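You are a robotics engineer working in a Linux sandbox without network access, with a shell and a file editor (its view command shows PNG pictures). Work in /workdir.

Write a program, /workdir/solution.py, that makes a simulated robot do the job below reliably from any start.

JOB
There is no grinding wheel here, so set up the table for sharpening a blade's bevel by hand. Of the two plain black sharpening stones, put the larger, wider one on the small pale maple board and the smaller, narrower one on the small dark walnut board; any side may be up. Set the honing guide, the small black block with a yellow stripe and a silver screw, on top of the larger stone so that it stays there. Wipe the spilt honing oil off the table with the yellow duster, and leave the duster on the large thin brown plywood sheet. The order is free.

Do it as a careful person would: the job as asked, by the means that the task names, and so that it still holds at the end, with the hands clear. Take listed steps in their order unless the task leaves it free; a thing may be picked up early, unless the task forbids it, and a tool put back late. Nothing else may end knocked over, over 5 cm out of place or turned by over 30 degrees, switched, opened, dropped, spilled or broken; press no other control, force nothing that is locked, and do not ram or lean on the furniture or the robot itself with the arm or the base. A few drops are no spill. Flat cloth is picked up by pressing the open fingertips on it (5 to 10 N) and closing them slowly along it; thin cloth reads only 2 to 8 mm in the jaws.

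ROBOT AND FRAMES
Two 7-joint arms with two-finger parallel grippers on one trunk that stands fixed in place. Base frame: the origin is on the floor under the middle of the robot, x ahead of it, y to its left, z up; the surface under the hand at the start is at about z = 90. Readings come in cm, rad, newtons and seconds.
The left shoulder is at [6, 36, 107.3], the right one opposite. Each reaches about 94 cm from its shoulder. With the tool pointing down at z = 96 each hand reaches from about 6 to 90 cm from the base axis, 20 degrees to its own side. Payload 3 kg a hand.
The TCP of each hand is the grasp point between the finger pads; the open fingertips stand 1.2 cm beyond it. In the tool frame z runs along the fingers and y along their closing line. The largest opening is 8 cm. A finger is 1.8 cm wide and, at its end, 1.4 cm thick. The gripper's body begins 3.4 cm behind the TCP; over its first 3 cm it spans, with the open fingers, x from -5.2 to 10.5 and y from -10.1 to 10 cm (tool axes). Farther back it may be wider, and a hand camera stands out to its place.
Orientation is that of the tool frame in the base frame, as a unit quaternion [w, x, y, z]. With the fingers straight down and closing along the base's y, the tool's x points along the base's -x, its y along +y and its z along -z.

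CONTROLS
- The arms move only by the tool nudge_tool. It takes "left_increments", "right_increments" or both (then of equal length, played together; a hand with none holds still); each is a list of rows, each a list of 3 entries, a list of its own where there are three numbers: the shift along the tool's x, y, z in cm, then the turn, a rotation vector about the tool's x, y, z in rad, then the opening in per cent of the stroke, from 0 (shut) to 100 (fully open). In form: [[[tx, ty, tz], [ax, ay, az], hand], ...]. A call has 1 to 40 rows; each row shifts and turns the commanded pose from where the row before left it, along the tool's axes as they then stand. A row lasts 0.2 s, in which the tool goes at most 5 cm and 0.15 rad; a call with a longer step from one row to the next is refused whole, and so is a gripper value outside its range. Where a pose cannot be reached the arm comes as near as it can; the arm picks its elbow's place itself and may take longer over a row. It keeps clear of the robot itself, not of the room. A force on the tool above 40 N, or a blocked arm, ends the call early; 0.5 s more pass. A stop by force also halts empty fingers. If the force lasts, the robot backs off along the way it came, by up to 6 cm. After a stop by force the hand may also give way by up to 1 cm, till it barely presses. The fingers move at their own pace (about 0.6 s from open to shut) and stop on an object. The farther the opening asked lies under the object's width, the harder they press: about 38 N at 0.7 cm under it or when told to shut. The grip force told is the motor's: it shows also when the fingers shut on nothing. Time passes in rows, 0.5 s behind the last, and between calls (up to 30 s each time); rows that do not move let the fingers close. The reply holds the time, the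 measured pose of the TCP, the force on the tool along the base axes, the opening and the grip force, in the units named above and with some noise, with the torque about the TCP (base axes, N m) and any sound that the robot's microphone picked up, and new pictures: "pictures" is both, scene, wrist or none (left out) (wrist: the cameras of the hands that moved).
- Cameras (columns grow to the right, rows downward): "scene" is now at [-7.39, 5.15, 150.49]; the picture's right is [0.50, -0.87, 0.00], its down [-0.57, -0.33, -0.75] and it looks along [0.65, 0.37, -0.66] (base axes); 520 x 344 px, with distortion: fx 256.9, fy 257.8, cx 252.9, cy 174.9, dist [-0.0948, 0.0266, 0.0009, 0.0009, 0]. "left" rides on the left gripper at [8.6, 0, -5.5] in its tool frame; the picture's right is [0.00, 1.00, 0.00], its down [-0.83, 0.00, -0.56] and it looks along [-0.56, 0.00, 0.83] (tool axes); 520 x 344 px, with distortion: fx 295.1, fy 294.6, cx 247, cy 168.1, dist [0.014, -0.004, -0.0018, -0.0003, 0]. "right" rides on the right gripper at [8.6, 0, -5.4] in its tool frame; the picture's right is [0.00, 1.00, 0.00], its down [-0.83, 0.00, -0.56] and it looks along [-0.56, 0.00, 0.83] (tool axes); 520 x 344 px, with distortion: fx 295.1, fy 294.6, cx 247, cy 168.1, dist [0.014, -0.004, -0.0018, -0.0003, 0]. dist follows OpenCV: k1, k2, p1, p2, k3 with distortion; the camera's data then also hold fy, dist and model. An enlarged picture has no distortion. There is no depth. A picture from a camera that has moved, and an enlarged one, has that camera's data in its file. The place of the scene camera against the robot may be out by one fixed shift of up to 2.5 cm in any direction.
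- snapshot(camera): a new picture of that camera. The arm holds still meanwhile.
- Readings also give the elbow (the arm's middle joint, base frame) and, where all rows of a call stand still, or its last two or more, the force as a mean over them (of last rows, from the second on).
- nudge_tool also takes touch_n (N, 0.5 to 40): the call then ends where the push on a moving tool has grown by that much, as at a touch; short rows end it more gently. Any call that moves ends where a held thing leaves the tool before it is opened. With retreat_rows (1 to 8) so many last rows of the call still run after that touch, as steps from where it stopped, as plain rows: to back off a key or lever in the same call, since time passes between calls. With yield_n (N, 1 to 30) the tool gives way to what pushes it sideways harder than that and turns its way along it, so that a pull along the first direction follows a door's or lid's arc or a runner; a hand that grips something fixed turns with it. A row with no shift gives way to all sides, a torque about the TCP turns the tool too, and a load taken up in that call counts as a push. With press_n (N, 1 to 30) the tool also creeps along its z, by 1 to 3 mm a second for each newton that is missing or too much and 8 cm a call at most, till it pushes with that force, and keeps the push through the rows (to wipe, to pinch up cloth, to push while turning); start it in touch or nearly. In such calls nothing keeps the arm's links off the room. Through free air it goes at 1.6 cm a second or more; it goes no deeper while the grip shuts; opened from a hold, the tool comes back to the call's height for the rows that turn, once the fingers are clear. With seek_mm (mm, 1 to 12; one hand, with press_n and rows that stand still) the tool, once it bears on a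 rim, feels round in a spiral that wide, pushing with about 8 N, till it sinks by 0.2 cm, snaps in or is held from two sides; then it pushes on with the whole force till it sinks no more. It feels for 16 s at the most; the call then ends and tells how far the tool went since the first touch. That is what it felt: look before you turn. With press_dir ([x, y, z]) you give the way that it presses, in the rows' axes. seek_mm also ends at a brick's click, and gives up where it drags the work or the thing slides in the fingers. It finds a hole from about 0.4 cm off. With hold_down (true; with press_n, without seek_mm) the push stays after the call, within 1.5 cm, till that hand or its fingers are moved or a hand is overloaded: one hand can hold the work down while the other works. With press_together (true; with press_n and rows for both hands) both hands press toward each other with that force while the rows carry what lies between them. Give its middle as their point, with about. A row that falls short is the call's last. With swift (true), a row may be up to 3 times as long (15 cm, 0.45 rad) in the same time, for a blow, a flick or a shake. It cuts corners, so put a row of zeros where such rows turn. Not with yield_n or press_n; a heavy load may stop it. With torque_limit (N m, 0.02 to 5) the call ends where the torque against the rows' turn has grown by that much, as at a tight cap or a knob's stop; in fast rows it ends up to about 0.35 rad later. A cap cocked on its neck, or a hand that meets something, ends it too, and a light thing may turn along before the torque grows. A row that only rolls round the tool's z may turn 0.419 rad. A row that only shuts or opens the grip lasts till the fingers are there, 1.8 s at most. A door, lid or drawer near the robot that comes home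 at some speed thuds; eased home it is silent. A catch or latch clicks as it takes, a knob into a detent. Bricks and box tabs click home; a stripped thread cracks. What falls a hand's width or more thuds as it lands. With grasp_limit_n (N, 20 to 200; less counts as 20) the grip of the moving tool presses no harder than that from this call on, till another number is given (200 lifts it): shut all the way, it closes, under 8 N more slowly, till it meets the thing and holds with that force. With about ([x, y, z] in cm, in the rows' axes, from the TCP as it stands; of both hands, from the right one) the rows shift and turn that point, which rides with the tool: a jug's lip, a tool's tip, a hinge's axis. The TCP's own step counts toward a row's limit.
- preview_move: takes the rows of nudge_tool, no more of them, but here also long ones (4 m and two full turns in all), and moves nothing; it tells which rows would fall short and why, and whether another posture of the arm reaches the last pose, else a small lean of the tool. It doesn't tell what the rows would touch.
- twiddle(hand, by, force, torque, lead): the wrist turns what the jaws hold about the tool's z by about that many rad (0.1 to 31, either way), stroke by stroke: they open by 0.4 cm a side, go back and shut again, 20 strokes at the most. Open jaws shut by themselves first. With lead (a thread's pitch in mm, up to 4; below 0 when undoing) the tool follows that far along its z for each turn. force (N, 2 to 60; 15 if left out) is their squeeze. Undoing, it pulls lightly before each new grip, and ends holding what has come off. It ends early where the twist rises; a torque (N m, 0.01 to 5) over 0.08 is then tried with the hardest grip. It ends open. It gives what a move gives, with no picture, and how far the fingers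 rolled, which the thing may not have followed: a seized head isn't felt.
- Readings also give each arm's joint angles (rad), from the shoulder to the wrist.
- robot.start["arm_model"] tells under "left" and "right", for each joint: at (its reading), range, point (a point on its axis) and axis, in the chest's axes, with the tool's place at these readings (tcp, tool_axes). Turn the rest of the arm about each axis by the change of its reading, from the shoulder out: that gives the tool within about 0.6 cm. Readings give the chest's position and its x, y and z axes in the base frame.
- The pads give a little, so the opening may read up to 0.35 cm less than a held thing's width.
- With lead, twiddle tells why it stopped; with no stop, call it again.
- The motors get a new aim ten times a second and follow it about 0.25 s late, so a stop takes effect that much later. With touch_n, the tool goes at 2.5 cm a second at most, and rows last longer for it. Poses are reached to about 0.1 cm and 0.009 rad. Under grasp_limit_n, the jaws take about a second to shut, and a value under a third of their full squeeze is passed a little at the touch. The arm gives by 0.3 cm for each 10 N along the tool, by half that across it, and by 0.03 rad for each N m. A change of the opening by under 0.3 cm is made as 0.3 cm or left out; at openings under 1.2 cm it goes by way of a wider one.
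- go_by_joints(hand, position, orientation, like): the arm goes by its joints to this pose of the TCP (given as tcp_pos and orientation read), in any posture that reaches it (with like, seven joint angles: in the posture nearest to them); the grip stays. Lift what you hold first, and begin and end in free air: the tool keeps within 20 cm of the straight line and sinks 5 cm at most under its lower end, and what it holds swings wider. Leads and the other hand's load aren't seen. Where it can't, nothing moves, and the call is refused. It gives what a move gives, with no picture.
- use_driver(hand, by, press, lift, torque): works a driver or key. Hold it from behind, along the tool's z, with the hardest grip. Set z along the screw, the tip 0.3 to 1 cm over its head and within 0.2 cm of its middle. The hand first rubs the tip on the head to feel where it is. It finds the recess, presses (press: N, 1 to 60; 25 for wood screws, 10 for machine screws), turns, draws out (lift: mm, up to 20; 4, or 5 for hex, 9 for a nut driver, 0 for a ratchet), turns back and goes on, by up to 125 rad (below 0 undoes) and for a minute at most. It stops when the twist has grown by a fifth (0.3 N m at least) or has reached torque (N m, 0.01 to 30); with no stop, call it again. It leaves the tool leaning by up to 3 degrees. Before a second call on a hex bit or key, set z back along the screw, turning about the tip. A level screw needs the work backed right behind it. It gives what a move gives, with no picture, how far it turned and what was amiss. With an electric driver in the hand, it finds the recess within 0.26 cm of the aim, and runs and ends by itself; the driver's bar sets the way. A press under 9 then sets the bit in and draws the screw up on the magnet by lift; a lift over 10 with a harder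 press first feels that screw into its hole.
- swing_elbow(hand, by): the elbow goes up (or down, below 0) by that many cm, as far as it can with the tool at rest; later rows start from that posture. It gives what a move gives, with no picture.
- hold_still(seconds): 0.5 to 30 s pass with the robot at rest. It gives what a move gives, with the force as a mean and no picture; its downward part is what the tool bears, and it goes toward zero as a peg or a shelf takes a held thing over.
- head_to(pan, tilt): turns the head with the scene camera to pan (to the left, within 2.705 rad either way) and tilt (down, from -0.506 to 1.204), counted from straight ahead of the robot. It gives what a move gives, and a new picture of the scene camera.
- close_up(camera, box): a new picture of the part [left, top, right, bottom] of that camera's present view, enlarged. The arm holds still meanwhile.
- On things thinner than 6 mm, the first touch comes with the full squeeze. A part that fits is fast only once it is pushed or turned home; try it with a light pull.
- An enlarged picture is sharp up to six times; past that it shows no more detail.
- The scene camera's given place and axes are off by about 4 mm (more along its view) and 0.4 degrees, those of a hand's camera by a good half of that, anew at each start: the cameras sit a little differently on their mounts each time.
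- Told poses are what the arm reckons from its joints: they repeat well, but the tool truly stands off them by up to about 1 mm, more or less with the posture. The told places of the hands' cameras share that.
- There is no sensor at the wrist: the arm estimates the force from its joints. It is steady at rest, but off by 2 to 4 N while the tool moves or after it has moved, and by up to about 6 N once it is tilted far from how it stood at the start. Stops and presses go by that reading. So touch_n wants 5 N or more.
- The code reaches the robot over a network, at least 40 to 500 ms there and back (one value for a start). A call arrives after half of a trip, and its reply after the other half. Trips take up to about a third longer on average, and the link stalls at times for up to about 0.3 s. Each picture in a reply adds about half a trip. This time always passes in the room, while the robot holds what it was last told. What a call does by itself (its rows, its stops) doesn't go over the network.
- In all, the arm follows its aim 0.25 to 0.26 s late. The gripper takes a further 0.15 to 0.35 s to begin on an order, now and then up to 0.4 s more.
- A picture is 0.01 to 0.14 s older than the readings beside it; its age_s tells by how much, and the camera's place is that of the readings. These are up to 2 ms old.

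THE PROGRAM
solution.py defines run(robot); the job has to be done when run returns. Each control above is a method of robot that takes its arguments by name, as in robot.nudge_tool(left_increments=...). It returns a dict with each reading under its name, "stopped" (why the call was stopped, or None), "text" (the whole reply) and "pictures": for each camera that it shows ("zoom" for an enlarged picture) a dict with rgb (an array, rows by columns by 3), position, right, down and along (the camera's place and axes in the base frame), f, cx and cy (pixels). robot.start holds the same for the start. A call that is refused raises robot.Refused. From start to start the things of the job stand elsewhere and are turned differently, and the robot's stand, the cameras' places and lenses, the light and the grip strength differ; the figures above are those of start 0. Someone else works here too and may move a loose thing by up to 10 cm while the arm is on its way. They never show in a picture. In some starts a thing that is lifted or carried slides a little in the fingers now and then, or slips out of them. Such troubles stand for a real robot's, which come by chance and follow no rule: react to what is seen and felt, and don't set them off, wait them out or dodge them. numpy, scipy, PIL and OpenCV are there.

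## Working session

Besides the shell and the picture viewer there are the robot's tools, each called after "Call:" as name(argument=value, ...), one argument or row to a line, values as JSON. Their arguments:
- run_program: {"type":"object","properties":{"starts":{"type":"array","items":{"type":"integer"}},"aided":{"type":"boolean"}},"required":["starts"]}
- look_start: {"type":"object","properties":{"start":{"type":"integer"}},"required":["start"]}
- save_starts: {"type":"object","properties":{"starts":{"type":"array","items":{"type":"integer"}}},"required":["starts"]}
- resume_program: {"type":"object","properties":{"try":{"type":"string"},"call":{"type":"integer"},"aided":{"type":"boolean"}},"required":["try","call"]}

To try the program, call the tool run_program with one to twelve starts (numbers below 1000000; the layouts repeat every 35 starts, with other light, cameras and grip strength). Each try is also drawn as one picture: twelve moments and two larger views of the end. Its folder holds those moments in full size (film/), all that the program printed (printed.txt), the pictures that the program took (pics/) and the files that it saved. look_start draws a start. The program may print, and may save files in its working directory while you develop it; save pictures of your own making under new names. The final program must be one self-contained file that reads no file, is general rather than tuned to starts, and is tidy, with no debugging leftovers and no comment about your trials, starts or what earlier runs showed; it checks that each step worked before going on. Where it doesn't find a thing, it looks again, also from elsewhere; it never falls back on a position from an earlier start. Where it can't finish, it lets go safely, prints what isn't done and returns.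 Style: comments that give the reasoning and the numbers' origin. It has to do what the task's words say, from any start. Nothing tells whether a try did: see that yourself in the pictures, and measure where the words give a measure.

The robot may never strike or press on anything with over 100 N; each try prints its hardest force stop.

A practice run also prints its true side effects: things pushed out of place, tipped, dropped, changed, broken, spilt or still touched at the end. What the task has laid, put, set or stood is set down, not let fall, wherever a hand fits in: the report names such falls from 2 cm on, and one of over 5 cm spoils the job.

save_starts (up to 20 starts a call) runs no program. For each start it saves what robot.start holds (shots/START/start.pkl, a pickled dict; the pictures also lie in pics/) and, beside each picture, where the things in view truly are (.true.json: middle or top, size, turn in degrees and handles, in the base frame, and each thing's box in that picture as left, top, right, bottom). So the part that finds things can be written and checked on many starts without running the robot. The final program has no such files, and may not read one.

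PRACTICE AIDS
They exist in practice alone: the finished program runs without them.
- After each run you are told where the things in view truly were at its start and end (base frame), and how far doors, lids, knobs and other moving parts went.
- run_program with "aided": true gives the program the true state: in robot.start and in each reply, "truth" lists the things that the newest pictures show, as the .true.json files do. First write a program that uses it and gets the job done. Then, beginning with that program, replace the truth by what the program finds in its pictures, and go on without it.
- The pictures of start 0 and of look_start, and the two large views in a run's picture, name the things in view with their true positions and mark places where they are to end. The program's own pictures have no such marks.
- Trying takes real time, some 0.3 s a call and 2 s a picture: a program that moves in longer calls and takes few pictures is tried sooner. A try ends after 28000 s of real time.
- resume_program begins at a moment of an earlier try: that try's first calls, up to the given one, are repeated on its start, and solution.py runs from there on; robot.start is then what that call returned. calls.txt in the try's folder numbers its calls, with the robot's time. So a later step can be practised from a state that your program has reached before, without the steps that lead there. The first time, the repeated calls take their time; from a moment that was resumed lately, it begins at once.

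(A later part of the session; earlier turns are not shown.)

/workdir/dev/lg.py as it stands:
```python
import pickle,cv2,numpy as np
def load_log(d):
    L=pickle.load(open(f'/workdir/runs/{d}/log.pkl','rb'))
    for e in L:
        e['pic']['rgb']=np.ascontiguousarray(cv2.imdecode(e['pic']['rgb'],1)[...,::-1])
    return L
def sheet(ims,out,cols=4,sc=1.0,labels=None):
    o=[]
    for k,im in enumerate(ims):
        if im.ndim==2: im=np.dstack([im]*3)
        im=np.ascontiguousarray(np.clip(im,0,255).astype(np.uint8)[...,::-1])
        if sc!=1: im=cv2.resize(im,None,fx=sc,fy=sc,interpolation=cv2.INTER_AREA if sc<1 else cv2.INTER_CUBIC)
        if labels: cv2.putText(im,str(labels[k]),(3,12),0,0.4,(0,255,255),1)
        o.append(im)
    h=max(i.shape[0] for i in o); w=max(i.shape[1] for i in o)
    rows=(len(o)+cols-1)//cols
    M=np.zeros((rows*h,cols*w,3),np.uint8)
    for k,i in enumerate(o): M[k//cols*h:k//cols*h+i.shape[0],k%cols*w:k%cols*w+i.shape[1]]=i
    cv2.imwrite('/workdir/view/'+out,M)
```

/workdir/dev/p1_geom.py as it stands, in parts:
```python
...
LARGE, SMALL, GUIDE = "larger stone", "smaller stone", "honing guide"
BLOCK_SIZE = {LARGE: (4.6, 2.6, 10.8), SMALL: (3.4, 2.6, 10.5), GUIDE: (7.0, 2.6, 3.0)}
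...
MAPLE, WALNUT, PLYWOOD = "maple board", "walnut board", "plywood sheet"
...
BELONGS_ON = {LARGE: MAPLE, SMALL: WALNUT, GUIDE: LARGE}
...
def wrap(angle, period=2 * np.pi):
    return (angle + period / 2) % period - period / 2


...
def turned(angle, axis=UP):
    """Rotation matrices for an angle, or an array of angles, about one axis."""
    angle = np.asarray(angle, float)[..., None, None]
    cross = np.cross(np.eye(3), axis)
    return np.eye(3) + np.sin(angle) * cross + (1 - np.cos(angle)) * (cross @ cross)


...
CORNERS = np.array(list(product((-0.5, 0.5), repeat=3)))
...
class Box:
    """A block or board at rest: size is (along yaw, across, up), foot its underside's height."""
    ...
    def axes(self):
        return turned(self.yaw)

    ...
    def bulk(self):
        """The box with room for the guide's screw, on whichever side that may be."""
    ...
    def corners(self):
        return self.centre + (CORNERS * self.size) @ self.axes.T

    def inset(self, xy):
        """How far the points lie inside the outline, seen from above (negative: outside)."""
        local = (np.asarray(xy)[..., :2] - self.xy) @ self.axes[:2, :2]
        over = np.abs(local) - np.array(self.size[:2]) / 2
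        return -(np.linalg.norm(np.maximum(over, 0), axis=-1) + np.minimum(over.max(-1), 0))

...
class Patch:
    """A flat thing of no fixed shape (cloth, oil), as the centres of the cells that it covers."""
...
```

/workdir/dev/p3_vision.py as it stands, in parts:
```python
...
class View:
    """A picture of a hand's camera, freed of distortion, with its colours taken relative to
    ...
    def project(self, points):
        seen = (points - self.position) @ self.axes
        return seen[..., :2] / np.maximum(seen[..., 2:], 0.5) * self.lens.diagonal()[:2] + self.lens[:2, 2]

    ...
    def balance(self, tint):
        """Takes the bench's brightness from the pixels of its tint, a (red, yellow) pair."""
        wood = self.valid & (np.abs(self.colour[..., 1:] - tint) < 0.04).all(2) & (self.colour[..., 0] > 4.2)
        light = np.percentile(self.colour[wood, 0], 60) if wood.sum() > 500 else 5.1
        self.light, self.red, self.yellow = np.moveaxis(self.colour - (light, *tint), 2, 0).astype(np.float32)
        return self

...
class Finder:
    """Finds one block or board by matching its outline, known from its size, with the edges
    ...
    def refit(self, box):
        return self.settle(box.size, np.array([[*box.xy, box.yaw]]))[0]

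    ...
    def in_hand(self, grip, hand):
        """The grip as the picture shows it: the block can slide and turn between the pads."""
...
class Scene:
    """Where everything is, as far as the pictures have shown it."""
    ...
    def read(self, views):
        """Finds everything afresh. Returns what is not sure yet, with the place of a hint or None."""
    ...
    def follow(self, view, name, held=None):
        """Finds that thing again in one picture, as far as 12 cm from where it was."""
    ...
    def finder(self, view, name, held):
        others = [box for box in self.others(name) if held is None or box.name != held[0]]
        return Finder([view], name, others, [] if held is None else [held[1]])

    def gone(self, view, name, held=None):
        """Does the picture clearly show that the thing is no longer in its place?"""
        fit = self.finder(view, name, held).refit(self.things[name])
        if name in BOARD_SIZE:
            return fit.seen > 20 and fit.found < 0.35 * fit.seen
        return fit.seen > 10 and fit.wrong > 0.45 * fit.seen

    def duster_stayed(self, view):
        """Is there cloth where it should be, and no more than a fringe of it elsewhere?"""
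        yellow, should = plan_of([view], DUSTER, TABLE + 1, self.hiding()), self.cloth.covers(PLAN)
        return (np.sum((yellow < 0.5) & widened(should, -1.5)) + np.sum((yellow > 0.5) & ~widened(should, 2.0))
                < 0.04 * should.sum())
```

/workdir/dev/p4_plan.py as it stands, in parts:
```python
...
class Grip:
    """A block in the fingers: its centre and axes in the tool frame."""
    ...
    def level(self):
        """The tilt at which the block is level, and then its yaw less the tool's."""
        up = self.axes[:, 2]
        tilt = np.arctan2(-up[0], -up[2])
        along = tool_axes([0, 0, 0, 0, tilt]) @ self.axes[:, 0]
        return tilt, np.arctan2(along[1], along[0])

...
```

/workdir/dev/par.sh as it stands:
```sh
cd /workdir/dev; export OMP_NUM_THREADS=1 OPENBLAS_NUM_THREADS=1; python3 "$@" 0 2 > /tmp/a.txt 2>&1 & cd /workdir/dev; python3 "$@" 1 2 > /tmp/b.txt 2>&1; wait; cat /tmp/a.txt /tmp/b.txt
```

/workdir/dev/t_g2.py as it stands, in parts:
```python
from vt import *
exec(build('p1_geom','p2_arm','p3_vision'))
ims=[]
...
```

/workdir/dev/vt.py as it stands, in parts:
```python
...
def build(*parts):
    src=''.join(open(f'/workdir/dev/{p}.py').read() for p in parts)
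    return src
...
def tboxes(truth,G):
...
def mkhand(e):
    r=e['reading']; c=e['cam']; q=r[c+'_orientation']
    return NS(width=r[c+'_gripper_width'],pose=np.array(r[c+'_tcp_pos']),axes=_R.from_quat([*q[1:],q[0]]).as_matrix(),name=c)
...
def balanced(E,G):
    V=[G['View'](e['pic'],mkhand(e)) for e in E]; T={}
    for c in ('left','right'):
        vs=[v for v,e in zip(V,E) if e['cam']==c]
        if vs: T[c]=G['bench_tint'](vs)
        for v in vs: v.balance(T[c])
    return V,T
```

```bash
cd /workdir/dev; cat > t_c0.py <<'E'
from vt import *
L=load_log('004_start0')
for i,e in enumerate(L):
    r=e['reading']; c=e['cam']
    print(i,e['tag'],c,r.get(c+'_tcp_pos'),r.get(c+'_gripper_width'),(e['extra'] or {}).get('load') and (e['extra']['load'] if isinstance(e['extra']['load'],str) else e['extra']['load'][0]))
print(L[12]['truth'])
E
python3 t_c0.py; ls ../runs
```

```text
0 start scene None None None
1 start right [48.51, 0.17, 121.63] 7.99 None
2 start left [34.18, 40.88, 123.37] 7.99 None
3 look<_survey<_run_code left [55.29, 44.53, 131.02] 7.99 None
4 look<_survey<_run_code left [55.26, 44.54, 131.0] 7.99 None
5 look<_survey<_run_code left [51.36, 43.79, 131.07] 7.99 None
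6 look<_survey<_run_code right [44.06, -3.6, 131.02] 7.99 None
7 look<_survey<_run_code right [44.06, -3.59, 130.97] 7.99 None
8 look<_survey<_run_code right [41.14, -6.23, 131.01] 7.99 None
9 look<_look_at<follow left [41.37, 36.74, 118.98] 7.99 None
10 look<_look_at<follow left [41.43, 36.73, 105.8] 7.19 None
11 look<_look_at<follow left [38.42, 36.59, 98.44] 7.19 None
12 look<_lwh<set_down left [64.54, 33.03, 102.16] 4.59 larger stone
13 look<_look_at<set_down left [67.55, 33.04, 107.61] 7.19 None
14 look<_look_at<follow left [39.7, 61.72, 119.03] 7.19 None
15 look<_look_at<follow left [39.77, 61.69, 105.89] 6.01 None
16 look<_look_at<follow left [38.47, 60.68, 98.12] 6.01 None
17 look<_survey<_run_code left [55.3, 44.57, 131.05] 2.61 None
18 look<_survey<_run_code left [55.22, 44.51, 131.03] 7.99 None
19 look<_survey<_run_code left [51.27, 43.78, 131.11] 7.99 None
20 look<_survey<_run_code right [44.09, -3.71, 130.98] 7.99 None
21 look<_survey<_run_code right [44.06, -3.53, 131.09] 7.99 None
22 look<_survey<_run_code right [41.02, -6.13, 131.01] 7.99 None
23 look<_look_at<follow left [50.95, 53.46, 119.04] 7.99 None
24 look<_look_at<follow left [51.01, 53.3, 106.08] 5.18 None
25 look<_look_at<follow left [51.09, 53.46, 98.08] 5.18 None
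26 look<_lwh<set_down left [63.47, 47.61, 101.34] 2.61 smaller stone
27 look<_look_at<set_down left [63.47, 47.8, 107.25] 5.21 None
28 look<_dst<use_duster left [53.74, 67.97, 119.02] 7.99 None
29 look<_dst<use_duster left [55.27, 69.09, 105.56] 7.99 None
30 look<_survey<use_duster left [55.27, 44.52, 131.04] 4.95 None
31 look<_survey<use_duster left [55.28, 44.52, 130.88] 7.95 None
32 look<_survey<use_duster left [51.38, 43.76, 131.05] 7.95 None
33 look<_survey<use_duster right [44.13, -3.67, 131.02] 7.99 None
34 look<_survey<use_duster right [44.06, -3.53, 131.02] 7.99 None
35 look<_survey<use_duster right [41.06, -6.24, 131.03] 7.99 None
36 look<_look_at<follow left [41.03, 10.45, 119.0] 7.95 None
37 look<_look_at<follow left [40.98, 10.47, 100.11] 5.15 None
38 look<_look_at<follow left [39.49, 9.78, 92.34] 5.15 None
39 look<_lwh<set_down left [63.91, 33.93, 106.96] 2.61 honing guide
40 look<_look_at<set_down left [63.99, 35.63, 112.63] 5.21 None
41 look<_survey<_run_code left [55.25, 44.52, 131.0] 5.21 None
42 look<_survey<_run_code left [55.29, 44.49, 131.0] 7.99 None
43 look<_survey<_run_code left [51.32, 43.91, 130.93] 7.99 None
44 look<_survey<_run_code right [44.16, -3.67, 131.03] 7.99 None
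45 look<_survey<_run_code right [44.11, -3.56, 130.93] 7.99 None
46 look<_survey<_run_code right [40.97, -6.16, 130.98] 7.99 None
[{'name': 'sharpening stone', 'centre': [64.0, 33.1, 99.1], 'size': [4.6, 2.6, 10.8], 'yaw': -90.0, 'tilt': 1, 'foot_top_z': [93.7, 104.5]}, {'name': 'figured maple sample', 'centre': [64.0, 33.0, 90.9], 'size': [10.0, 15.0, 1.8], 'yaw': -90.0, 'tilt': 0, 'foot_top_z': [90.0, 91.8]}, {'name': 'sharpening stone', 'centre': [38.2, 60.5, 95.2], 'size': [3.4, 2.6, 10.5], 'yaw': 128.0, 'tilt': 0, 'foot_top_z': [90.0, 100.5]}, {'name': 'walnut cover plate', 'centre': [63.5, 47.8, 90.6], 'size': [9.0, 14.0, 1.2], 'yaw': 154.0, 'tilt': 0, 'foot_top_z': [90.0, 91.2]}, {'name': 'honing guide', 'centre': [38.8, 9.6, 92.2], 'size': [7.0, 2.6, 4.5], 'yaw': -158.0, 'tilt': 0, 'foot_top_z': [90.0, 94.5]}, {'name': 'yellow duster', 'centre': [57.2, 70.0, 90.4], 'corners': [[69.7, 61.3, 90.5], [67.0, 82.0, 90.6], [44.1, 79.3, 90.6], [47.6, 58.0, 90.5]], 'top_z': 91.7, 'own_corners': [[44.1, 79.3, 90.6], [47.6, 58.0, 90.5], [69.7, 61.3, 90.5], [67.0, 82.0, 90.6]], 'lies_open': 0.96}, {'name': 'thin plywood offcut', 'centre': [62.0, 8.0, 90.3], 'size': [23.0, 28.0, 0.6], 'yaw': 0.0, 'tilt': 0, 'foot_top_z': [90.0, 90.6]}, {'name': 'steel rule', 'centre': [87.0, 53.2, 90.1], 'size': [32.8, 2.5, 0.1], 'yaw': -76.0, 'tilt': 0, 'foot_top_z': [90.0, 90.2]}, {'name': 'guitar drawing', 'centre': [95.6, 23.6, 90.1], 'corners': [[117.2, -35.9, 91.9], [115.3, 84.4, 92.2], [73.8, 84.1, 91.8], [76.8, -34.2, 95.5]], 'top_z': 97.0, 'own_corners': [[73.8, 84.1, 91.8], [77.2, -34.6, 97.0], [117.2, -35.9, 91.9], [115.3, 84.4, 92.2]], 'lies_open': 1.0}, {'name': 'sliding bevel', 'centre': [101.9, 44.8, 96.2], 'size': [14.9, 2.4, 1.6], 'yaw': -89.0, 'tilt': 0, 'foot_top_z': [95.4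, 97.0]}, {'name': 'laminated neck blank', 'centre': [101.8, 21.7, 92.7], 'size': [94.5, 6.2, 5.4], 'yaw': -87.0, 'tilt': 0, 'foot_top_z': [90.0, 95.4]}, {'name': 'bevel tongue', 'centre': [100.2, 59.6, 96.2], 'handles': [[99.7, 62.6, 96.2]], 'moves': 'turns', 'axis': [0.0, 0.0, 1.0], 'pivot': [101.8, 50.8, 96.2], 'now': 9.0, 'shut_open': [0.0, 175.0]}]
002_start7
003_start0
003_start1
003_start12
003_start13
004_start0
004_start1
004_start13
004_start18
005_start10
005_start11
005_start14
005_start15
005_start2
005_start3
005_start4
005_start5
005_start6
005_start7
005_start8
005_start9
006_start35
006_start36
006_start39
006_start42
006_start44
006_start45
006_start47
006_start48
006_start51
006_start52
006_start53
006_start54
```

```bash
cd /workdir/runs/004_start0; ls; cat printed.txt | cut -c1-200 | head -20; grep -n "" trace.txt 2>/dev/null | sed -n 25,60p | cut -c1-220
```

```text
calls.txt
film
film.png
log.pkl
pics
printed.txt
solution.py
3 t5 w7 l go_by travel<_survey<_run_code p[55.31, 44.56, 131.02] F[0.1, -0.7, 1.3] w7.99 el[9.7, 36.8, 139.7] q4 1.611 
4 t7 w9 r go_by travel<_survey<_run_code p[44.07, -3.57, 130.97] F[0.7, 1.5, -1.7] w7.99 el[8.58, -33.3, 139.7] q4 1.614 
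6 t9 w14 l nudge _survey p[55.26, 44.54, 131.0] F[0.0, -1.5, 1.1] w7.99 el[9.6, 37.0, 139.68] q4 1.613 
8 t12 w18 l nudge _survey p[51.36, 43.79, 131.07] F[-0.9, -0.1, 1.8] w7.99 el[18.09, 37.41, 137.61] q4 1.243 
11 t15 w24 r nudge _survey p[44.06, -3.59, 130.97] F[-0.7, 0.4, -0.8] w7.99 el[8.5, -32.98, 139.71] q4 1.609 
13 t17 w28 r nudge _survey p[41.14, -6.23, 131.01] F[1.8, -0.8, 2.3] w7.99 el[13.79, -31.2, 138.59] q4 1.393 
15 t25 w44 r go_by travel<make_room<take_turn p[56.03, -35.17, 131.0] F[-0.1, -0.2, -1.7] w7.99 el[9.88, -36.08, 139.7] q4 1.607 
16 t27 w47 l go_by travel<pick_up<move_block p[41.37, 36.74, 118.98] F[-0.8, 0.6, 1.7] w7.99 el[1.8, 36.02, 139.7] q4 2.122 
18 t29 w51 l nudge pick_up<move_block<clear_away p[41.43, 36.73, 105.8] F[-0.6, -0.2, 3.4] w7.19 el[3.59, 36.1, 139.89] q4 2.412 
20 t34 w58 l nudge pick_up<move_block<clear_away p[38.42, 36.59, 98.44] F[-1.1, 0.7, 0.4] w7.19 el[3.39, 36.09, 139.91] q4 2.62 
22 t37 w64 l nudge jaws<pick_up<move_block p[38.42, 36.59, 98.44] F[-1.3, 0.5, 0.9] w4.59 el[3.39, 36.09, 139.91] q4 2.62 
23 t38 w67 l nudge pick_up<move_block<clear_away p[38.38, 36.59, 100.39] F[-1.8, -0.2, -1.0] w4.59 el[2.51, 36.0, 139.81] q4 2.588 
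24 t42 w75 l nudge carry<set_down<move_block p[64.54, 33.03, 102.16] F[0.6, -0.4, -0.4] w4.59 el[25.89, 35.29, 133.2] q4 1.604 
held est [63.99 33.03 99.13] -90 [([64.0, 33.1, 99.1], -90.0, 1)]
26 t45 w82 l nudge set_down<move_block<clear_away p[64.53, 33.06, 101.06] F[-0.3, 0.4, -0.5] w4.59 el[26.11, 35.3, 132.99] q4 1.62 
27 t47 w88 l nudge let_go<set_down<move_block p[64.6, 33.07, 100.26] F[-0.8, -0.2, 0.1] w4.59 el[26.39, 35.32, 132.81] q4 1.621 stopped in row 9 (left hand): the force on the tool changed by as much a
28 t49 w92 l nudge jaws<let_go<set_down p[64.63, 33.07, 100.29] F[-0.9, -0.6, 1.8] w5.21 el[26.29, 35.31, 132.92] q4 1.628 
29 t51 w95 l nudge jaws<let_go<set_down p[64.63, 33.07, 100.29] F[-0.7, -0.7, 2.0] w7.19 el[26.29, 35.31, 132.92] q4 1.628 
30 t53 w98 l nudge let_go<set_down<move_block p[67.55, 33.04, 107.61] F[-1.4, -0.5, 1.2] w7.19 el[28.11, 35.2, 131.41] q4 1.326 
32 t56 w102 l nudge rise<set_down<move_block p[67.52, 33.11, 119.03] F[-1.0, -0.2, 1.7] w7.19 el[29.8, 35.19, 129.71] q4 0.916 
```

```bash
cd /workdir/runs/004_start0; sed -n 28,52p printed.txt | cut -c1-260; grep -n Trouble ../004*/printed.txt
```

```text
43 t78 w143 l nudge jaws<recover p[57.06, 51.29, 101.93] F[-0.8, -0.6, -0.2] w2.61 el[17.29, 40.1, 137.69] q4 2.019 
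44 t81 w146 l nudge rise<recover p[58.52, 52.23, 118.98] F[-0.5, -0.5, 0.3] w2.61 el[16.6, 39.88, 137.9] q4 1.607 
46 t83 w149 l go_by travel<_survey<_run_code p[55.35, 44.57, 131.01] F[-0.3, 0.0, -1.2] w2.61 el[9.71, 36.6, 139.7] q4 1.611 
47 t86 w153 r go_by travel<_survey<_run_code p[44.13, -3.7, 130.96] F[-0.2, 1.1, -0.9] w7.99 el[8.82, -33.4, 139.71] q4 1.609 
49 t89 w159 l nudge _survey p[55.22, 44.51, 131.03] F[-1.2, -0.2, 0.3] w7.99 el[9.69, 36.79, 139.71] q4 1.611 
51 t91 w163 l nudge _survey p[51.27, 43.78, 131.11] F[-2.3, -1.1, 2.4] w7.99 el[17.77, 37.5, 137.69] q4 1.253 
54 t95 w169 r nudge _survey p[44.06, -3.53, 131.09] F[0.8, 0.3, -1.7] w7.99 el[8.59, -33.22, 139.69] q4 1.611 
56 t98 w175 r nudge _survey p[41.02, -6.13, 131.01] F[0.8, -0.4, 1.5] w7.99 el[13.71, -31.2, 138.71] q4 1.398 
58 t103 w187 r go_by travel<make_room<take_turn p[55.61, -30.06, 130.99] F[0.7, -0.7, -0.3] w7.99 el[9.69, -35.7, 139.69] q4 1.613 
59 t106 w192 l go_by travel<pick_up<move_block p[50.95, 53.46, 119.04] F[0.0, -2.2, 0.1] w7.99 el[6.1, 36.22, 140.01] q4 2.039 
61 t108 w196 l nudge pick_up<move_block<clear_away p[51.01, 53.3, 106.08] F[-2.4, -1.7, 1.4] w5.18 el[8.22, 37.0, 139.88] q4 2.304 
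63 t113 w203 l nudge pick_up<move_block<clear_away p[51.09, 53.46, 98.08] F[-0.8, -0.9, 1.3] w5.18 el[11.69, 38.29, 139.4] q4 2.402 
65 t116 w209 l nudge jaws<pick_up<move_block p[51.08, 53.45, 98.1] F[-1.0, -0.7, 1.2] w2.61 el[11.59, 38.29, 139.41] q4 2.403 
66 t117 w212 l nudge pick_up<move_block<clear_away p[50.98, 53.43, 100.03] F[-0.8, -1.4, -1.3] w2.61 el[10.6, 37.91, 139.59] q4 2.384 
67 t120 w218 l nudge carry<set_down<move_block p[63.47, 47.61, 101.34] F[-0.2, -0.2, -1.7] w2.61 el[19.19, 38.78, 137.01] q4 2.004 
held est [63.47 47.61 98.49] 124 [([63.5, 47.6, 98.5], 124.0, 0)]
69 t122 w223 l nudge set_down<move_block<clear_away p[63.49, 47.91, 100.28] F[0.2, -1.4, -1.2] w2.61 el[19.58, 39.0, 136.79] q4 2.012 
70 t124 w228 l nudge let_go<set_down<move_block p[63.55, 47.83, 99.28] F[-0.3, -1.3, -1.4] w2.61 el[19.99, 39.1, 136.59] q4 2.019 stopped in row 10 (left hand): the force on the tool changed by as much as was asked; the commanded pose now lies on the row's lin
71 t127 w232 l nudge jaws<let_go<set_down p[63.58, 47.84, 99.3] F[-0.4, -1.5, 0.9] w3.3 el[20.1, 39.11, 136.62] q4 2.019 
72 t129 w235 l nudge jaws<let_go<set_down p[63.58, 47.84, 99.3] F[-0.3, -1.5, 1.1] w5.21 el[20.1, 39.11, 136.62] q4 2.019 
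73 t131 w238 l nudge let_go<set_down<move_block p[63.47, 47.8, 107.25] F[-1.3, -1.0, 0.1] w5.21 el[17.6, 38.49, 137.69] q4 1.92 
75 t133 w241 l nudge rise<set_down<move_block p[62.89, 47.65, 118.98] F[-1.1, -1.2, 0.4] w5.21 el[15.8, 38.01, 138.39] q4 1.693 
76 t136 w245 r go_by travel<make_room<take_turn p[55.18, -45.01, 131.02] F[-0.3, -1.9, 1.3] w7.99 el[9.7, -36.81, 139.7] q4 1.611 
77 t139 w249 l go_by travel<use_duster p[53.72, 67.98, 119.02] F[-0.8, -1.6, -1.4] w5.21 el[13.88, 41.1, 138.62] q4 1.717 
78 t140 w251 l nudge jaws<use_duster p[53.74, 67.97, 119.02] F[-0.7, -1.7, -1.3] w7.99 el[13.88, 41.1, 138.62] q4 1.717 
../004_start0/printed.txt:27:Trouble: the left hand stopped in row 10 (left hand): the held thing left the tool; the commanded pose is now the measured one.
```

```bash
cd /workdir/runs/004_start0; sed -n 17,28p printed.txt | cut -c1-300; cd ../../dev; cat > t_c0.py <<'E'
from vt import *
L=load_log('004_start0')
for i in (16,17,23):
    print(i,[t for t in L[i]['truth'] if 'stone' in t['name']])
E
python3 t_c0.py; diff <(sed -n '/^class Job/,$p' ../runs/004_start0/solution.py | sed '/development only/,$d') <(sed -n '/^class Job/,$p' p6_job.py) | head -40
```

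```text
28 t49 w92 l nudge jaws<let_go<set_down p[64.63, 33.07, 100.29] F[-0.9, -0.6, 1.8] w5.21 el[26.29, 35.31, 132.92] q4 1.628 
29 t51 w95 l nudge jaws<let_go<set_down p[64.63, 33.07, 100.29] F[-0.7, -0.7, 2.0] w7.19 el[26.29, 35.31, 132.92] q4 1.628 
30 t53 w98 l nudge let_go<set_down<move_block p[67.55, 33.04, 107.61] F[-1.4, -0.5, 1.2] w7.19 el[28.11, 35.2, 131.41] q4 1.326 
32 t56 w102 l nudge rise<set_down<move_block p[67.52, 33.11, 119.03] F[-1.0, -0.2, 1.7] w7.19 el[29.8, 35.19, 129.71] q4 0.916 
33 t61 w113 l go_by travel<pick_up<move_block p[39.7, 61.72, 119.03] F[-0.3, -2.1, 1.8] w7.19 el[5.11, 35.4, 139.9] q4 2.042 
35 t64 w117 l nudge pick_up<move_block<clear_away p[39.77, 61.69, 105.89] F[-0.8, -0.6, 0.9] w6.01 el[6.5, 36.6, 139.99] q4 2.325 
37 t68 w124 l nudge pick_up<move_block<clear_away p[38.47, 60.68, 98.12] F[-1.1, 0.0, 1.9] w6.01 el[7.9, 37.62, 139.91] q4 2.487 
39 t71 w129 l nudge jaws<pick_up<move_block p[38.44, 60.73, 98.13] F[-0.3, -0.4, 1.6] w3.4 el[7.9, 37.62, 139.91] q4 2.485 
40 t72 w133 l nudge pick_up<move_block<clear_away p[38.38, 60.63, 100.12] F[-0.4, 0.2, -0.6] w3.4 el[6.91, 36.9, 139.91] q4 2.466 
41 t75 w138 l nudge carry<set_down<move_block p[57.06, 51.3, 101.93] F[-0.8, -0.6, -0.2] w2.08 el[17.29, 40.09, 137.58] q4 2.016 stopped in row 10 (left hand): the held thing left the tool; the commanded pose is now the measured one
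Trouble: the left hand stopped in row 10 (left hand): the held thing left the tool; the commanded pose is now the measured one.
43 t78 w143 l nudge jaws<recover p[57.06, 51.29, 101.93] F[-0.8, -0.6, -0.2] w2.61 el[17.29, 40.1, 137.69] q4 2.019 
16 [{'name': 'sharpening stone', 'centre': [64.0, 33.2, 97.2], 'size': [4.6, 2.6, 10.8], 'yaw': -89.0, 'tilt': 0, 'foot_top_z': [91.8, 102.6]}, {'name': 'sharpening stone', 'centre': [38.2, 60.5, 95.2], 'size': [3.4, 2.6, 10.5], 'yaw': 128.0, 'tilt': 0, 'foot_top_z': [90.0, 100.5]}]
17 [{'name': 'sharpening stone', 'centre': [64.0, 33.2, 97.2], 'size': [4.6, 2.6, 10.8], 'yaw': -89.0, 'tilt': 0, 'foot_top_z': [91.8, 102.6]}, {'name': 'sharpening stone', 'centre': [51.0, 53.4, 95.2], 'size': [3.4, 2.6, 10.5], 'yaw': 124.0, 'tilt': 0, 'foot_top_z': [90.0, 100.5]}]
23 [{'name': 'sharpening stone', 'centre': [64.0, 33.2, 97.2], 'size': [4.6, 2.6, 10.8], 'yaw': -89.0, 'tilt': 0, 'foot_top_z': [91.8, 102.6]}, {'name': 'sharpening stone', 'centre': [51.0, 53.4, 95.2], 'size': [3.4, 2.6, 10.5], 'yaw': 124.0, 'tilt': 0, 'foot_top_z': [90.0, 100.5]}]
433d432
< 
```

```bash
cd /workdir/dev; cat > t_c1.py <<'E'
from vt import *
exec(build('p1_geom','p2_arm','p3_vision','p4_plan'))
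rng=np.random.default_rng(0)
sets=['004_start0','004_start1','004_start13','004_start18'][int(sys.argv[-2])::int(sys.argv[-1])]
ims=[]
for d in sets:
    L=load_log(d); V0,T=balanced(L[1:9],globals()); S=Scene(); print(d,'unsure',S.read(V0))
    B=tboxes(L[0]['truth'],globals())
    for i,e in enumerate(L):
        B.update(tboxes(e['truth'],globals()))
        if 'look_at' not in e['tag']: continue
        v=View(e['pic'],mkhand(e)).balance(T[e['cam']]); p=mkhand(e).pose
        name=min(BLOCK_SIZE,key=lambda n:np.linalg.norm(B[n].xy-p[:2])+(0 if n!=GUIDE or B[n].foot<95 else -3))
        S.things={n:replace(b,xy=b.xy+rng.normal(0,.3,2),yaw=b.yaw+rng.normal(0,.06)) for n,b in B.items()}
        t0=time.time()
        try:
            f=S.follow(v,name); er=f.box.xy-B[name].xy
            out='m%.2f f%.0f w%.0f s%.0f e(%.2f %.2f) a%.0f'%(f.merit,f.found,f.wrong,f.seen,*er,np.degrees(wrap(f.box.yaw-B[name].yaw,np.pi)))
        except Trouble as t: out='TROUBLE'; f=S.finder(v,name,None).refit(S.things[name]); out+=' m%.2f f%.0f w%.0f s%.0f'%(f.merit,f.found,f.wrong,f.seen)
        t1=time.time()
        g=[n[:2] for n in B if n!=name and S.gone(v,n)]
        print(' ',i,e['tag'][13:],name[:2],'z%.0f'%p[2],out,'gone',g,'%.1f %.1f'%(t1-t0,time.time()-t1))
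E
sh par.sh t_c1.py
```

```text
004_start0 unsure {}
  9 <follow la z119 m0.72 f15 w0 s15 e(-0.26 -0.17) a-2 gone [] 0.1 0.0
  10 <follow la z106 m0.74 f17 w0 s17 e(-0.21 -0.07) a-0 gone [] 0.1 0.0
  11 <follow la z98 m0.67 f12 w0 s12 e(-0.12 -0.14) a3 gone [] 0.1 0.1
  13 <set_down la z108 m0.74 f17 w0 s17 e(-0.23 -0.11) a0 gone [] 0.1 0.1
  14 <follow sm z119 m0.70 f14 w0 s14 e(-0.20 -0.27) a1 gone [] 0.0 0.1
  15 <follow sm z106 m0.73 f16 w0 s16 e(-0.11 -0.30) a-0 gone [] 0.0 0.0
  16 <follow sm z98 m0.69 f16 w0 s17 e(-0.18 -0.00) a18 gone [] 0.1 0.1
  23 <follow sm z119 m0.73 f16 w0 s16 e(-0.32 0.11) a1 gone [] 0.0 0.0
  24 <follow sm z106 m0.75 f19 w0 s19 e(-0.09 0.03) a2 gone [] 0.1 0.0
  25 <follow sm z98 m0.76 f20 w0 s20 e(-0.40 -0.02) a-11 gone [] 0.1 0.0
  27 <set_down sm z107 m0.76 f19 w0 s19 e(-0.29 0.07) a1 gone [] 0.1 0.1
  36 <follow ho z119 m0.73 f18 w0 s19 e(-0.31 -0.27) a1 gone [] 0.1 0.0
  37 <follow ho z100 m0.76 f19 w0 s19 e(-0.30 -0.18) a0 gone [] 0.1 0.0
  38 <follow ho z92 m0.70 f14 w0 s14 e(-0.10 -0.12) a-1 gone [] 0.1 0.0
  40 <set_down ho z113 m0.55 f7 w0 s7 e(-0.14 -0.24) a-0 gone [] 0.1 0.0
004_start13 unsure {}
  9 <follow la z119 m0.63 f17 w0 s20 e(0.14 -0.12) a-1 gone [] 0.1 0.1
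  10 <follow la z106 m0.47 f14 w0 s23 e(0.30 0.26) a-12 gone [] 0.1 0.1
  11 <follow la z98 m0.47 f13 w0 s21 e(-0.24 -0.19) a11 gone [] 0.1 0.1
  13 <set_down la z108 m0.75 f18 w0 s18 e(0.02 0.06) a1 gone [] 0.1 0.1
  22 <follow sm z119 m0.70 f14 w0 s14 e(-0.00 0.02) a0 gone [] 0.1 0.1
  23 <follow sm z106 m0.72 f16 w0 s16 e(-0.11 0.07) a-1 gone [] 0.0 0.1
  24 <follow sm z98 m0.72 f15 w0 s15 e(-0.19 -0.09) a1 gone [] 0.1 0.1
  26 <set_down sm z107 m0.72 f16 w0 s16 e(-0.00 0.08) a1 gone [] 0.1 0.1
  27 <follow ho z119 m0.77 f20 w0 s20 e(-0.04 -0.21) a-1 gone [] 0.1 0.0
  28 <follow ho z100 m0.75 f18 w0 s18 e(0.02 -0.25) a-1 gone [] 0.1 0.0
  29 <follow ho z92 m0.60 f10 w0 s11 e(0.05 -0.15) a-0 gone [] 0.1 0.0
  31 <set_down ho z113 m0.53 f7 w0 s7 e(0.21 -0.31) a-1 gone [] 0.1 0.0
004_start1 unsure {}
  9 <follow la z119 m0.70 f14 w0 s14 e(-0.01 0.16) a-2 gone [] 0.0 0.1
  10 <follow la z106 m0.70 f18 w0 s19 e(-0.00 0.03) a1 gone [] 0.1 0.0
  11 <follow la z98 m0.65 f13 w0 s14 e(-0.07 0.11) a1 gone [] 0.1 0.0
  13 <set_down la z108 m0.76 f19 w0 s19 e(0.03 0.11) a1 gone [] 0.1 0.0
  14 <follow sm z119 m0.72 f15 w0 s15 e(-0.03 0.20) a2 gone [] 0.0 0.1
  15 <follow sm z105 m0.66 f11 w0 s11 e(-0.04 0.11) a1 gone [] 0.0 0.1
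  16 <follow sm z98 m0.63 f10 w0 s10 e(-0.00 0.07) a2 gone [] 0.0 0.0
  18 <set_down sm z106 m0.65 f11 w0 s11 e(-0.03 0.24) a-2 gone [] 0.0 0.0
  27 <follow ho z119 m0.75 f19 w0 s19 e(0.04 -0.11) a-0 gone [] 0.1 0.0
  28 <follow ho z100 m0.70 f18 w0 s19 e(0.05 -0.20) a0 gone [] 0.1 0.0
  29 <follow ho z92 m0.69 f13 w0 s13 e(0.07 -0.09) a-0 gone [] 0.1 0.0
  31 <set_down ho z113 m0.31 f4 w1 s5 e(-0.08 -0.02) a-1 gone [] 0.1 0.0
004_start18 unsure {}
  17 <follow sm z119 m0.56 f10 w0 s12 e(-0.04 -0.23) a-0 gone [] 0.1 0.1
  18 <follow sm z104 m0.47 f9 w0 s13 e(-0.23 -0.24) a3 gone [] 0.1 0.1
  19 <follow sm z98 m0.55 f7 w0 s7 e(-0.06 -0.15) a6 gone [] 0.1 0.1
  21 <set_down sm z106 m0.62 f12 w0 s13 e(-0.07 -0.22) a-0 gone [] 0.1 0.0
  22 <follow la z119 m0.65 f13 w0 s14 e(-0.07 -0.26) a-1 gone [] 0.0 0.1
  23 <follow la z106 m0.54 f11 w0 s14 e(-0.17 -0.26) a-1 gone [] 0.1 0.1
  24 <follow la z99 m0.62 f10 w0 s10 e(-0.17 -0.22) a-1 gone [] 0.1 0.1
  26 <set_down la z107 m0.70 f14 w0 s14 e(-0.17 -0.18) a-1 gone [] 0.0 0.1
  27 <follow ho z119 m0.65 f11 w0 s11 e(-0.21 0.31) a-1 gone [] 0.1 0.0
  28 <follow ho z100 m0.73 f18 w0 s19 e(-0.16 0.08) a0 gone [] 0.1 0.0
  29 <follow ho z92 m0.70 f14 w0 s14 e(-0.15 -0.03) a-1 gone [] 0.1 0.0
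  32 <set_down ho z100 m0.75 f19 w0 s19 e(-0.13 0.22) a-1 gone [] 0.1 0.0
  33 <follow ho z119 m0.76 f19 w0 s19 e(0.13 -0.25) a0 gone [] 0.1 0.0
  34 <follow ho z100 m0.76 f19 w0 s19 e(-0.02 -0.14) a-0 gone [] 0.1 0.0
  35 <follow ho z93 m0.70 f14 w0 s14 e(0.13 -0.23) a-1 gone [] 0.1 0.0
  37 <set_down ho z113 m0.61 f9 w0 s9 e(-0.18 -0.15) a-1 gone [] 0.1 0.0
```

```bash
cd /workdir/dev; cat > t_c2.py <<'E'
from vt import *
exec(build('p1_geom','p2_arm','p3_vision','p4_plan'))
rng=np.random.default_rng(0)
sets=['004_start0','004_start1','004_start13','004_start18']
ims=[]
for d in sets:
    L=load_log(d); V0,T=balanced(L[1:9],globals()); S=Scene(); S.zone=np.ones(PLAN.shape[:2],bool)
    B=tboxes(L[0]['truth'],globals())
    for i,e in enumerate(L):
        B.update(tboxes(e['truth'],globals()))
        if '_lwh' not in e['tag']: continue
        h=mkhand(e); v=View(e['pic'],h).balance(T[e['cam']]); name,size,width,centre,axes=e['extra']['load']
        grip=Grip(Box(name,size,np.zeros(2),0,0),width,centre,axes)
        tc=np.append(B[name].xy,B[name].foot+size[2]/2); tl=(tc-h.pose)@h.axes
        S.things={n:replace(b,xy=b.xy+rng.normal(0,.3,2),yaw=b.yaw+rng.normal(0,.06)) for n,b in B.items()}
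        out=''
        for dz,pitch in ((0,0),(-1,0),(0,.2)):
            P=turned(pitch,[0,1,0]); g0=replace(grip,centre=P@centre+dz*-h.axes[2],axes=P@axes)
            g,f=Finder([v],name,[]).in_hand(g0,h)
            out+=' |m%.2f f%.0f e(%.2f %.2f) p%.0f'%(f.merit,f.found,*(g.centre-tl)[[0,2]],np.degrees(g.level()[0]-grip.level()[0]))
        cor=h.pose+(grip.centre+(CORNERS*(np.array(grip.block.bulk.size)+.8))@grip.axes.T)@h.axes.T
        sup=BELONGS_ON[name]
        try:
            f=S.follow(v,sup,(name,cor)); er=f.box.xy-B[sup].xy
            o2='m%.2f f%.0f w%.0f s%.0f e(%.2f %.2f) a%.0f'%(f.merit,f.found,f.wrong,f.seen,*er,np.degrees(wrap(f.box.yaw-B[sup].yaw,np.pi)))
        except Trouble as t: o2='TROUBLE'; f=S.finder(v,sup,(name,cor)).refit(S.things[sup]); o2+=' m%.2f f%.0f w%.0f s%.0f'%(f.merit,f.found,f.wrong,f.seen)
        print(d[9:],i,name[:2],'gripe(%.2f %.2f)'%tuple((centre-tl)[[0,2]]),out,'||',o2)
        im=cv2.undistort(e['pic']['rgb'],v.lens,np.array(e['pic']['dist']))
        for c,col in ((cor,(0,255,0)),(f.box.corners(),(255,0,0))): cv2.polylines(im,[cv2.convexHull(v.project(c).astype(np.int32))],True,col,1)
        ims.append(im)
sheet(ims,'c2.png',4,0.7)
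E
python3 t_c2.py
```

```text
0 12 la gripe(0.02 -0.02)  |m0.63 f10 e(-0.07 0.50) p2 |m0.63 f10 e(0.10 0.51) p-3 |m0.64 f11 e(-0.37 1.13) p1 || m0.83 f29 w0 s29 e(-0.48 -0.06) a-0
0 26 sm gripe(0.03 0.06)  |m0.60 f12 e(-0.23 2.28) p-7 |m0.66 f12 e(0.07 1.53) p-6 |m0.66 f12 e(-0.18 1.82) p-5 || m0.82 f34 w0 s35 e(-0.44 0.14) a0Traceback (most recent call last):
  File "/workdir/dev/t_c2.py", line 21, in <module>
    cor=h.pose+(grip.centre+(CORNERS*(np.array(grip.block.bulk.size)+.8))@grip.axes.T)@h.axes.T
                                               ^^^^^^^^^^^^^^^
  File "<string>", line 116, in bulk
ValueError: tuple.index(x): x not in tuple
```

View /workdir/view/c2.png

```text
The path /workdir/view/c2.png does not exist. Please provide a valid path.
```

```bash
cd /workdir/dev; sed -i "s/name,size,width,centre,axes=e\['extra'\]\['load'\]/name,size,width,centre,axes=e['extra']['load']; centre=centre+(BLOCK_SIZE[name][2]-size[2])\/2*axes[:,2]; size=BLOCK_SIZE[name]/" t_c2.py; python3 t_c2.py
```

```text
0 12 la gripe(0.02 -0.02)  |m0.63 f10 e(-0.07 0.50) p2 |m0.63 f10 e(0.10 0.51) p-3 |m0.64 f11 e(-0.37 1.13) p1 || m0.83 f29 w0 s29 e(-0.48 -0.06) a-0
0 26 sm gripe(0.03 0.06)  |m0.60 f12 e(-0.23 2.28) p-7 |m0.66 f12 e(0.07 1.53) p-6 |m0.66 f12 e(-0.18 1.82) p-5 || m0.82 f34 w0 s35 e(-0.44 0.14) a0
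0 39 ho gripe(-0.02 -0.11)  |m0.40 f5 e(0.16 0.01) p2 |m0.40 f5 e(0.28 -0.36) p3 |m0.38 f6 e(-0.18 1.02) p17 || m0.47 f5 w0 s5 e(-0.42 -0.39) a15
1 12 la gripe(0.05 0.03)  |m0.62 f14 e(-0.85 2.57) p-5 |m0.64 f11 e(-0.09 0.06) p2 |m0.65 f11 e(-0.19 0.21) p3 || m0.86 f36 w0 s36 e(0.21 0.06) a-0
1 17 sm gripe(-0.10 -0.03)  |m0.46 f6 e(-0.32 0.53) p0 |m0.48 f6 e(0.41 -0.34) p0 |m0.47 f6 e(-0.12 0.32) p0 || m0.80 f24 w0 s24 e(0.23 0.25) a-0
1 30 ho gripe(0.04 0.05)  |m0.46 f7 e(-0.72 1.43) p7 |m0.46 f7 e(-0.36 0.64) p21 |m0.50 f8 e(-0.51 1.12) p11 || m0.36 f3 w0 s3 e(-0.47 -0.09) a-10
13 12 la gripe(0.10 0.04)  |m0.67 f12 e(-0.41 1.64) p-4 |m0.66 f12 e(-0.34 1.12) p-2 |m0.66 f12 e(-0.34 1.10) p-2 || m0.84 f32 w0 s32 e(0.01 0.13) a-1
13 25 sm gripe(0.05 -0.02)  |m0.56 f10 e(-0.76 2.16) p-6 |m0.59 f9 e(-0.14 -0.26) p3 |m0.62 f10 e(-0.43 1.29) p-4 || m0.84 f33 w0 s33 e(0.24 0.14) a-1
13 30 ho gripe(0.04 0.03)  |m0.49 f8 e(-0.42 2.66) p24 |m0.46 f5 e(-0.56 0.22) p-10 |m0.55 f7 e(-0.26 1.81) p34 || m0.61 f9 w0 s9 e(-0.32 -0.38) a-12
18 20 sm gripe(0.12 -0.08)  |m0.49 f6 e(-0.41 0.71) p0 |m0.47 f5 e(0.21 -0.13) p2 |m0.48 f5 e(0.17 -0.05) p2 || m0.77 f20 w0 s20 e(-0.29 -0.23) a1
18 25 la gripe(0.01 0.02)  |m0.55 f7 e(0.03 -0.06) p2 |m0.56 f8 e(-0.01 -0.07) p2 |m0.56 f7 e(-0.13 0.12) p2 || m0.54 f24 w5 s29 e(-0.08 -0.27) a0
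18 30 ho gripe(-0.01 -0.05)  |m0.56 f8 e(-0.42 0.56) p20 |m0.56 f8 e(0.08 0.04) p-14 |m0.56 f8 e(-0.42 0.55) p20 || TROUBLE m0.00 f0 w0 s0
18 31 ho gripe(0.09 0.00)  |m0.59 f9 e(-0.82 1.38) p9 |m0.56 f8 e(-0.11 0.43) p-13 |m0.55 f7 e(-0.48 0.62) p1 || TROUBLE m0.00 f0 w0 s0
18 36 ho gripe(0.01 -0.01)  |m0.58 f10 e(-1.15 1.93) p21 |m0.57 f8 e(-0.45 0.62) p5 |m0.58 f10 e(-1.15 1.94) p21 || TROUBLE m0.00 f0 w0 s0
```

View /workdir/view/c2.png

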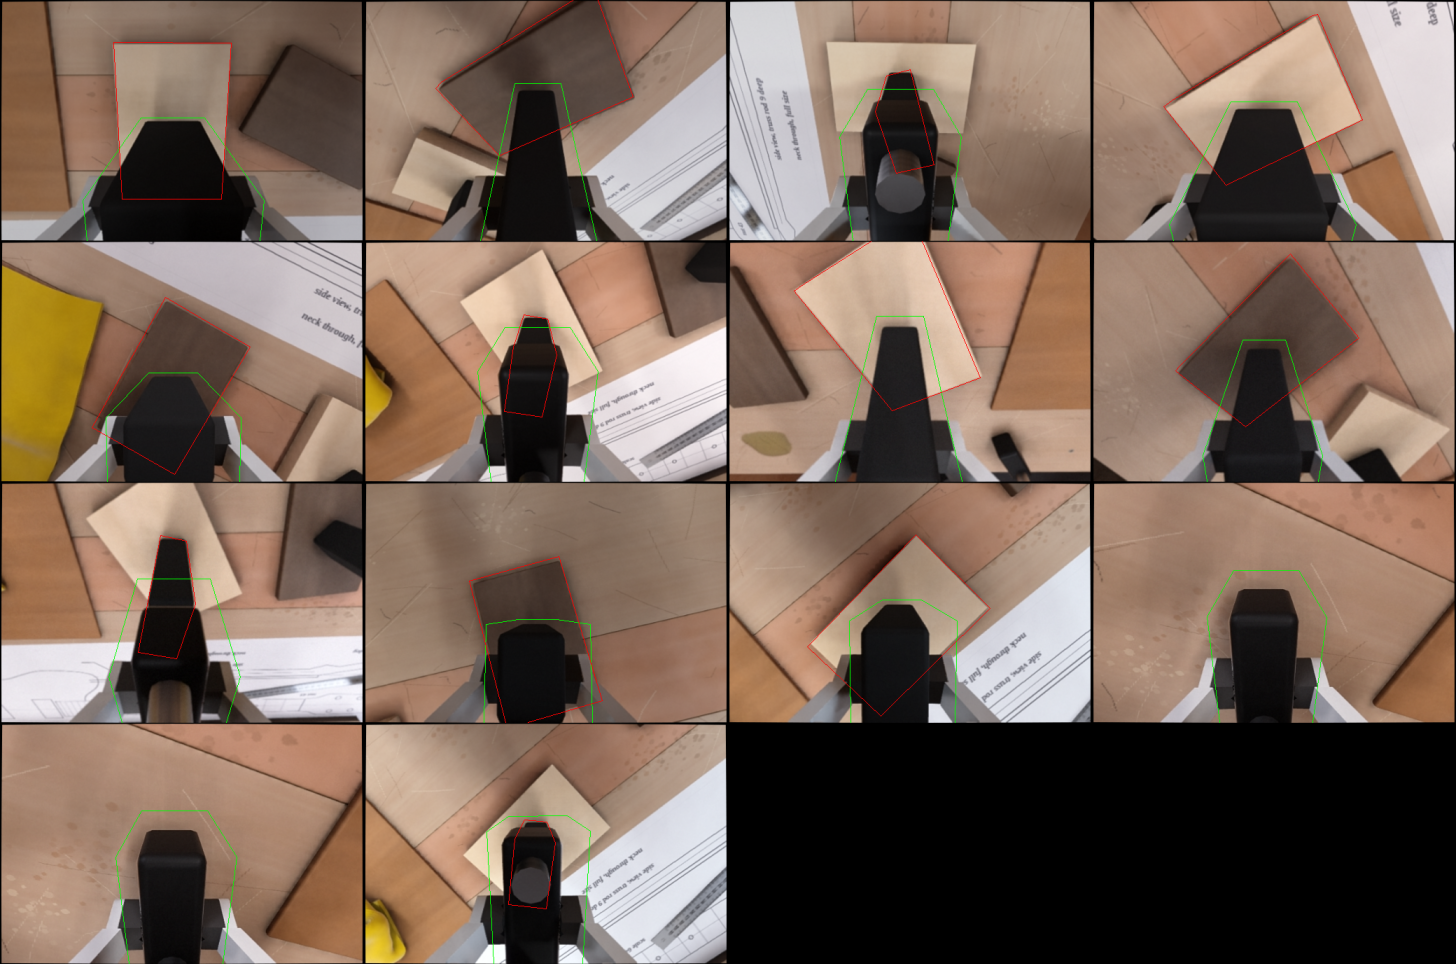

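```bash
cd /workdir/dev
cat > t_c3.py <<'E'
from vt import *
exec(build('p1_geom','p2_arm','p3_vision','p4_plan'))
sets=['004_start0','004_start1','004_start13','004_start18'][int(sys.argv[-2])::int(sys.argv[-1])]
_rf=Finder.refit; M={}
def rf(s,b):
    f=_rf(s,b); M[b.name]=f; return f
Finder.refit=rf
for d in sets:
    L=load_log(d); V0,T=balanced(L[1:9],globals()); S=Scene(); S.read(V0)
    B=tboxes(L[0]['truth'],globals()); grp=[]
    for i,e in enumerate(L):
        B.update(tboxes(e['truth'],globals()))
        if '_dst' in e['tag']:
            v=View(e['pic'],mkhand(e)).balance(T[e['cam']]); S.things=dict(B); c=S.cloth; r=[S.duster_stayed(v)]
            for off in ((3,0),(0,3),(-3,0),(0,-3),(6,0),(0,6),(-6,0),(0,-6)):
                S.cloth=Patch(c.points+off,CELL); r.append(int(S.duster_stayed(v)))
            S.cloth=c; print(d[9:],i,'duster stayed',r)
        if '_survey' not in e['tag'] or i<9: continue
        grp.append(e)
        if len(grp)<6: continue
        V=[View(e['pic'],mkhand(e)).balance(T[e['cam']]) for e in grp]; grp=[]; S.oil=None
        un=S.read(V); out=d[9:]+' %d'%i
        for n in B:
            g=S.things.get(n)
            out+=' |%s '%n[:2]+('%.2f/%.0f e%.1f a%.0f%s'%(M[n].merit,M[n].found,np.linalg.norm(g.xy-B[n].xy),abs(np.degrees(wrap(g.yaw-B[n].yaw,np.pi))),'' if g.size==B[n].size and abs(g.foot-B[n].foot)<.2 else ' MODE') if g else 'MISS')
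        print(out,'|du %.0f on%.2f'%(S.cloth.area,np.mean(S.things[PLYWOOD].inset(S.cloth.points) > -0.5)),'oil',S.oil and S.oil.area,list(un),flush=True)
E
sh par.sh t_c3.py
```

```text
0 22 |la 0.92/80 e0.5 a1 |ma 0.96/179 e0.2 a1 |sm 0.91/65 e0.3 a2 |wa 0.93/150 e0.8 a0 |ho 0.60/52 e0.6 a1 |pl 0.86/324 e0.3 a0 |du 472 on0.00 oil 33.46000000000001 []
0 28 duster stayed [np.True_, 0, 0, 0, 0, 0, 0, 0, 0]
0 29 duster stayed [np.True_, 0, 0, 0, 0, 0, 0, 0, 0]
0 35 |la 0.91/79 e0.5 a1 |ma 0.95/180 e0.3 a1 |sm 0.91/58 e0.5 a0 |wa 0.93/129 e0.7 a1 |ho 0.59/51 e0.6 a1 |pl 0.87/331 e0.3 a0 |du 161 on1.00 oil 0.0 []
0 46 |la 0.88/51 e0.4 a3 |ma 0.96/166 e0.2 a1 |sm 0.91/58 e0.5 a0 |wa 0.91/126 e0.7 a1 |ho 0.68/28 e0.4 a1 |pl 0.87/318 e0.4 a0 |du 161 on1.00 oil 0.0 []
13 14 duster stayed [np.True_, 1, 0, 0, 0, 0, 0, 0, 0]
13 15 duster stayed [np.True_, 1, 0, 0, 0, 0, 0, 0, 0]
13 21 |la 0.91/71 e0.1 a0 |ma 0.94/129 e0.2 a1 |sm 0.91/78 e0.2 a2 |wa 0.94/123 e0.2 a1 |ho 0.82/54 e0.2 a0 |pl 0.50/151 e3.4 a90 |du 137 on1.00 oil 0.0 ['plywood sheet']
13 37 |la 0.88/48 e0.2 a3 |ma 0.96/135 e0.1 a2 |sm 0.85/50 e0.3 a2 |wa 0.92/85 e0.2 a2 |ho 0.77/28 e0.1 a2 |pl 0.41/153 e3.3 a90 |du 137 on1.00 oil 0.0 ['plywood sheet']
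1 19 duster stayed [np.True_, 1, 0, 0, 0, 0, 0, 0, 0]
1 20 duster stayed [np.True_, 1, 0, 0, 0, 0, 0, 0, 0]
1 26 |la 0.89/107 e0.2 a5 |ma 0.96/170 e0.2 a1 |sm 0.94/103 e0.4 a0 |wa 0.95/154 e0.7 a1 |ho 0.65/69 e0.1 a2 |pl 0.94/317 e0.2 a0 |du 136 on1.00 oil 0.0 []
1 37 |la 0.93/83 e0.2 a8 |ma 0.96/167 e0.2 a1 |sm 0.93/93 e0.5 a0 |wa 0.95/136 e0.6 a1 |ho 0.73/32 e0.2 a1 |pl 0.93/316 e0.1 a0 |du 136 on1.00 oil 0.0 []
18 9 duster stayed [np.True_, 0, 0, 0, 0, 0, 0, 0, 0]
18 10 duster stayed [np.True_, 0, 0, 0, 0, 0, 0, 0, 0]
18 16 |la 0.75/43 e0.4 a3 |ma 0.93/168 e0.3 a0 |sm 0.73/63 e0.4 a8 |wa 0.88/132 e0.4 a0 |ho 0.86/70 e0.5 a1 |pl 0.85/306 e0.5 a0 |du 177 on1.00 oil 0.0 []
18 43 |la 0.87/42 e0.3 a1 |ma 0.95/147 e0.2 a0 |sm 0.92/71 e0.3 a2 |wa 0.89/129 e0.3 a0 |ho 0.68/14 e0.2 a3 |pl 0.84/300 e0.6 a0 |du 178 on1.00 oil 0.0 ['honing guide']
```

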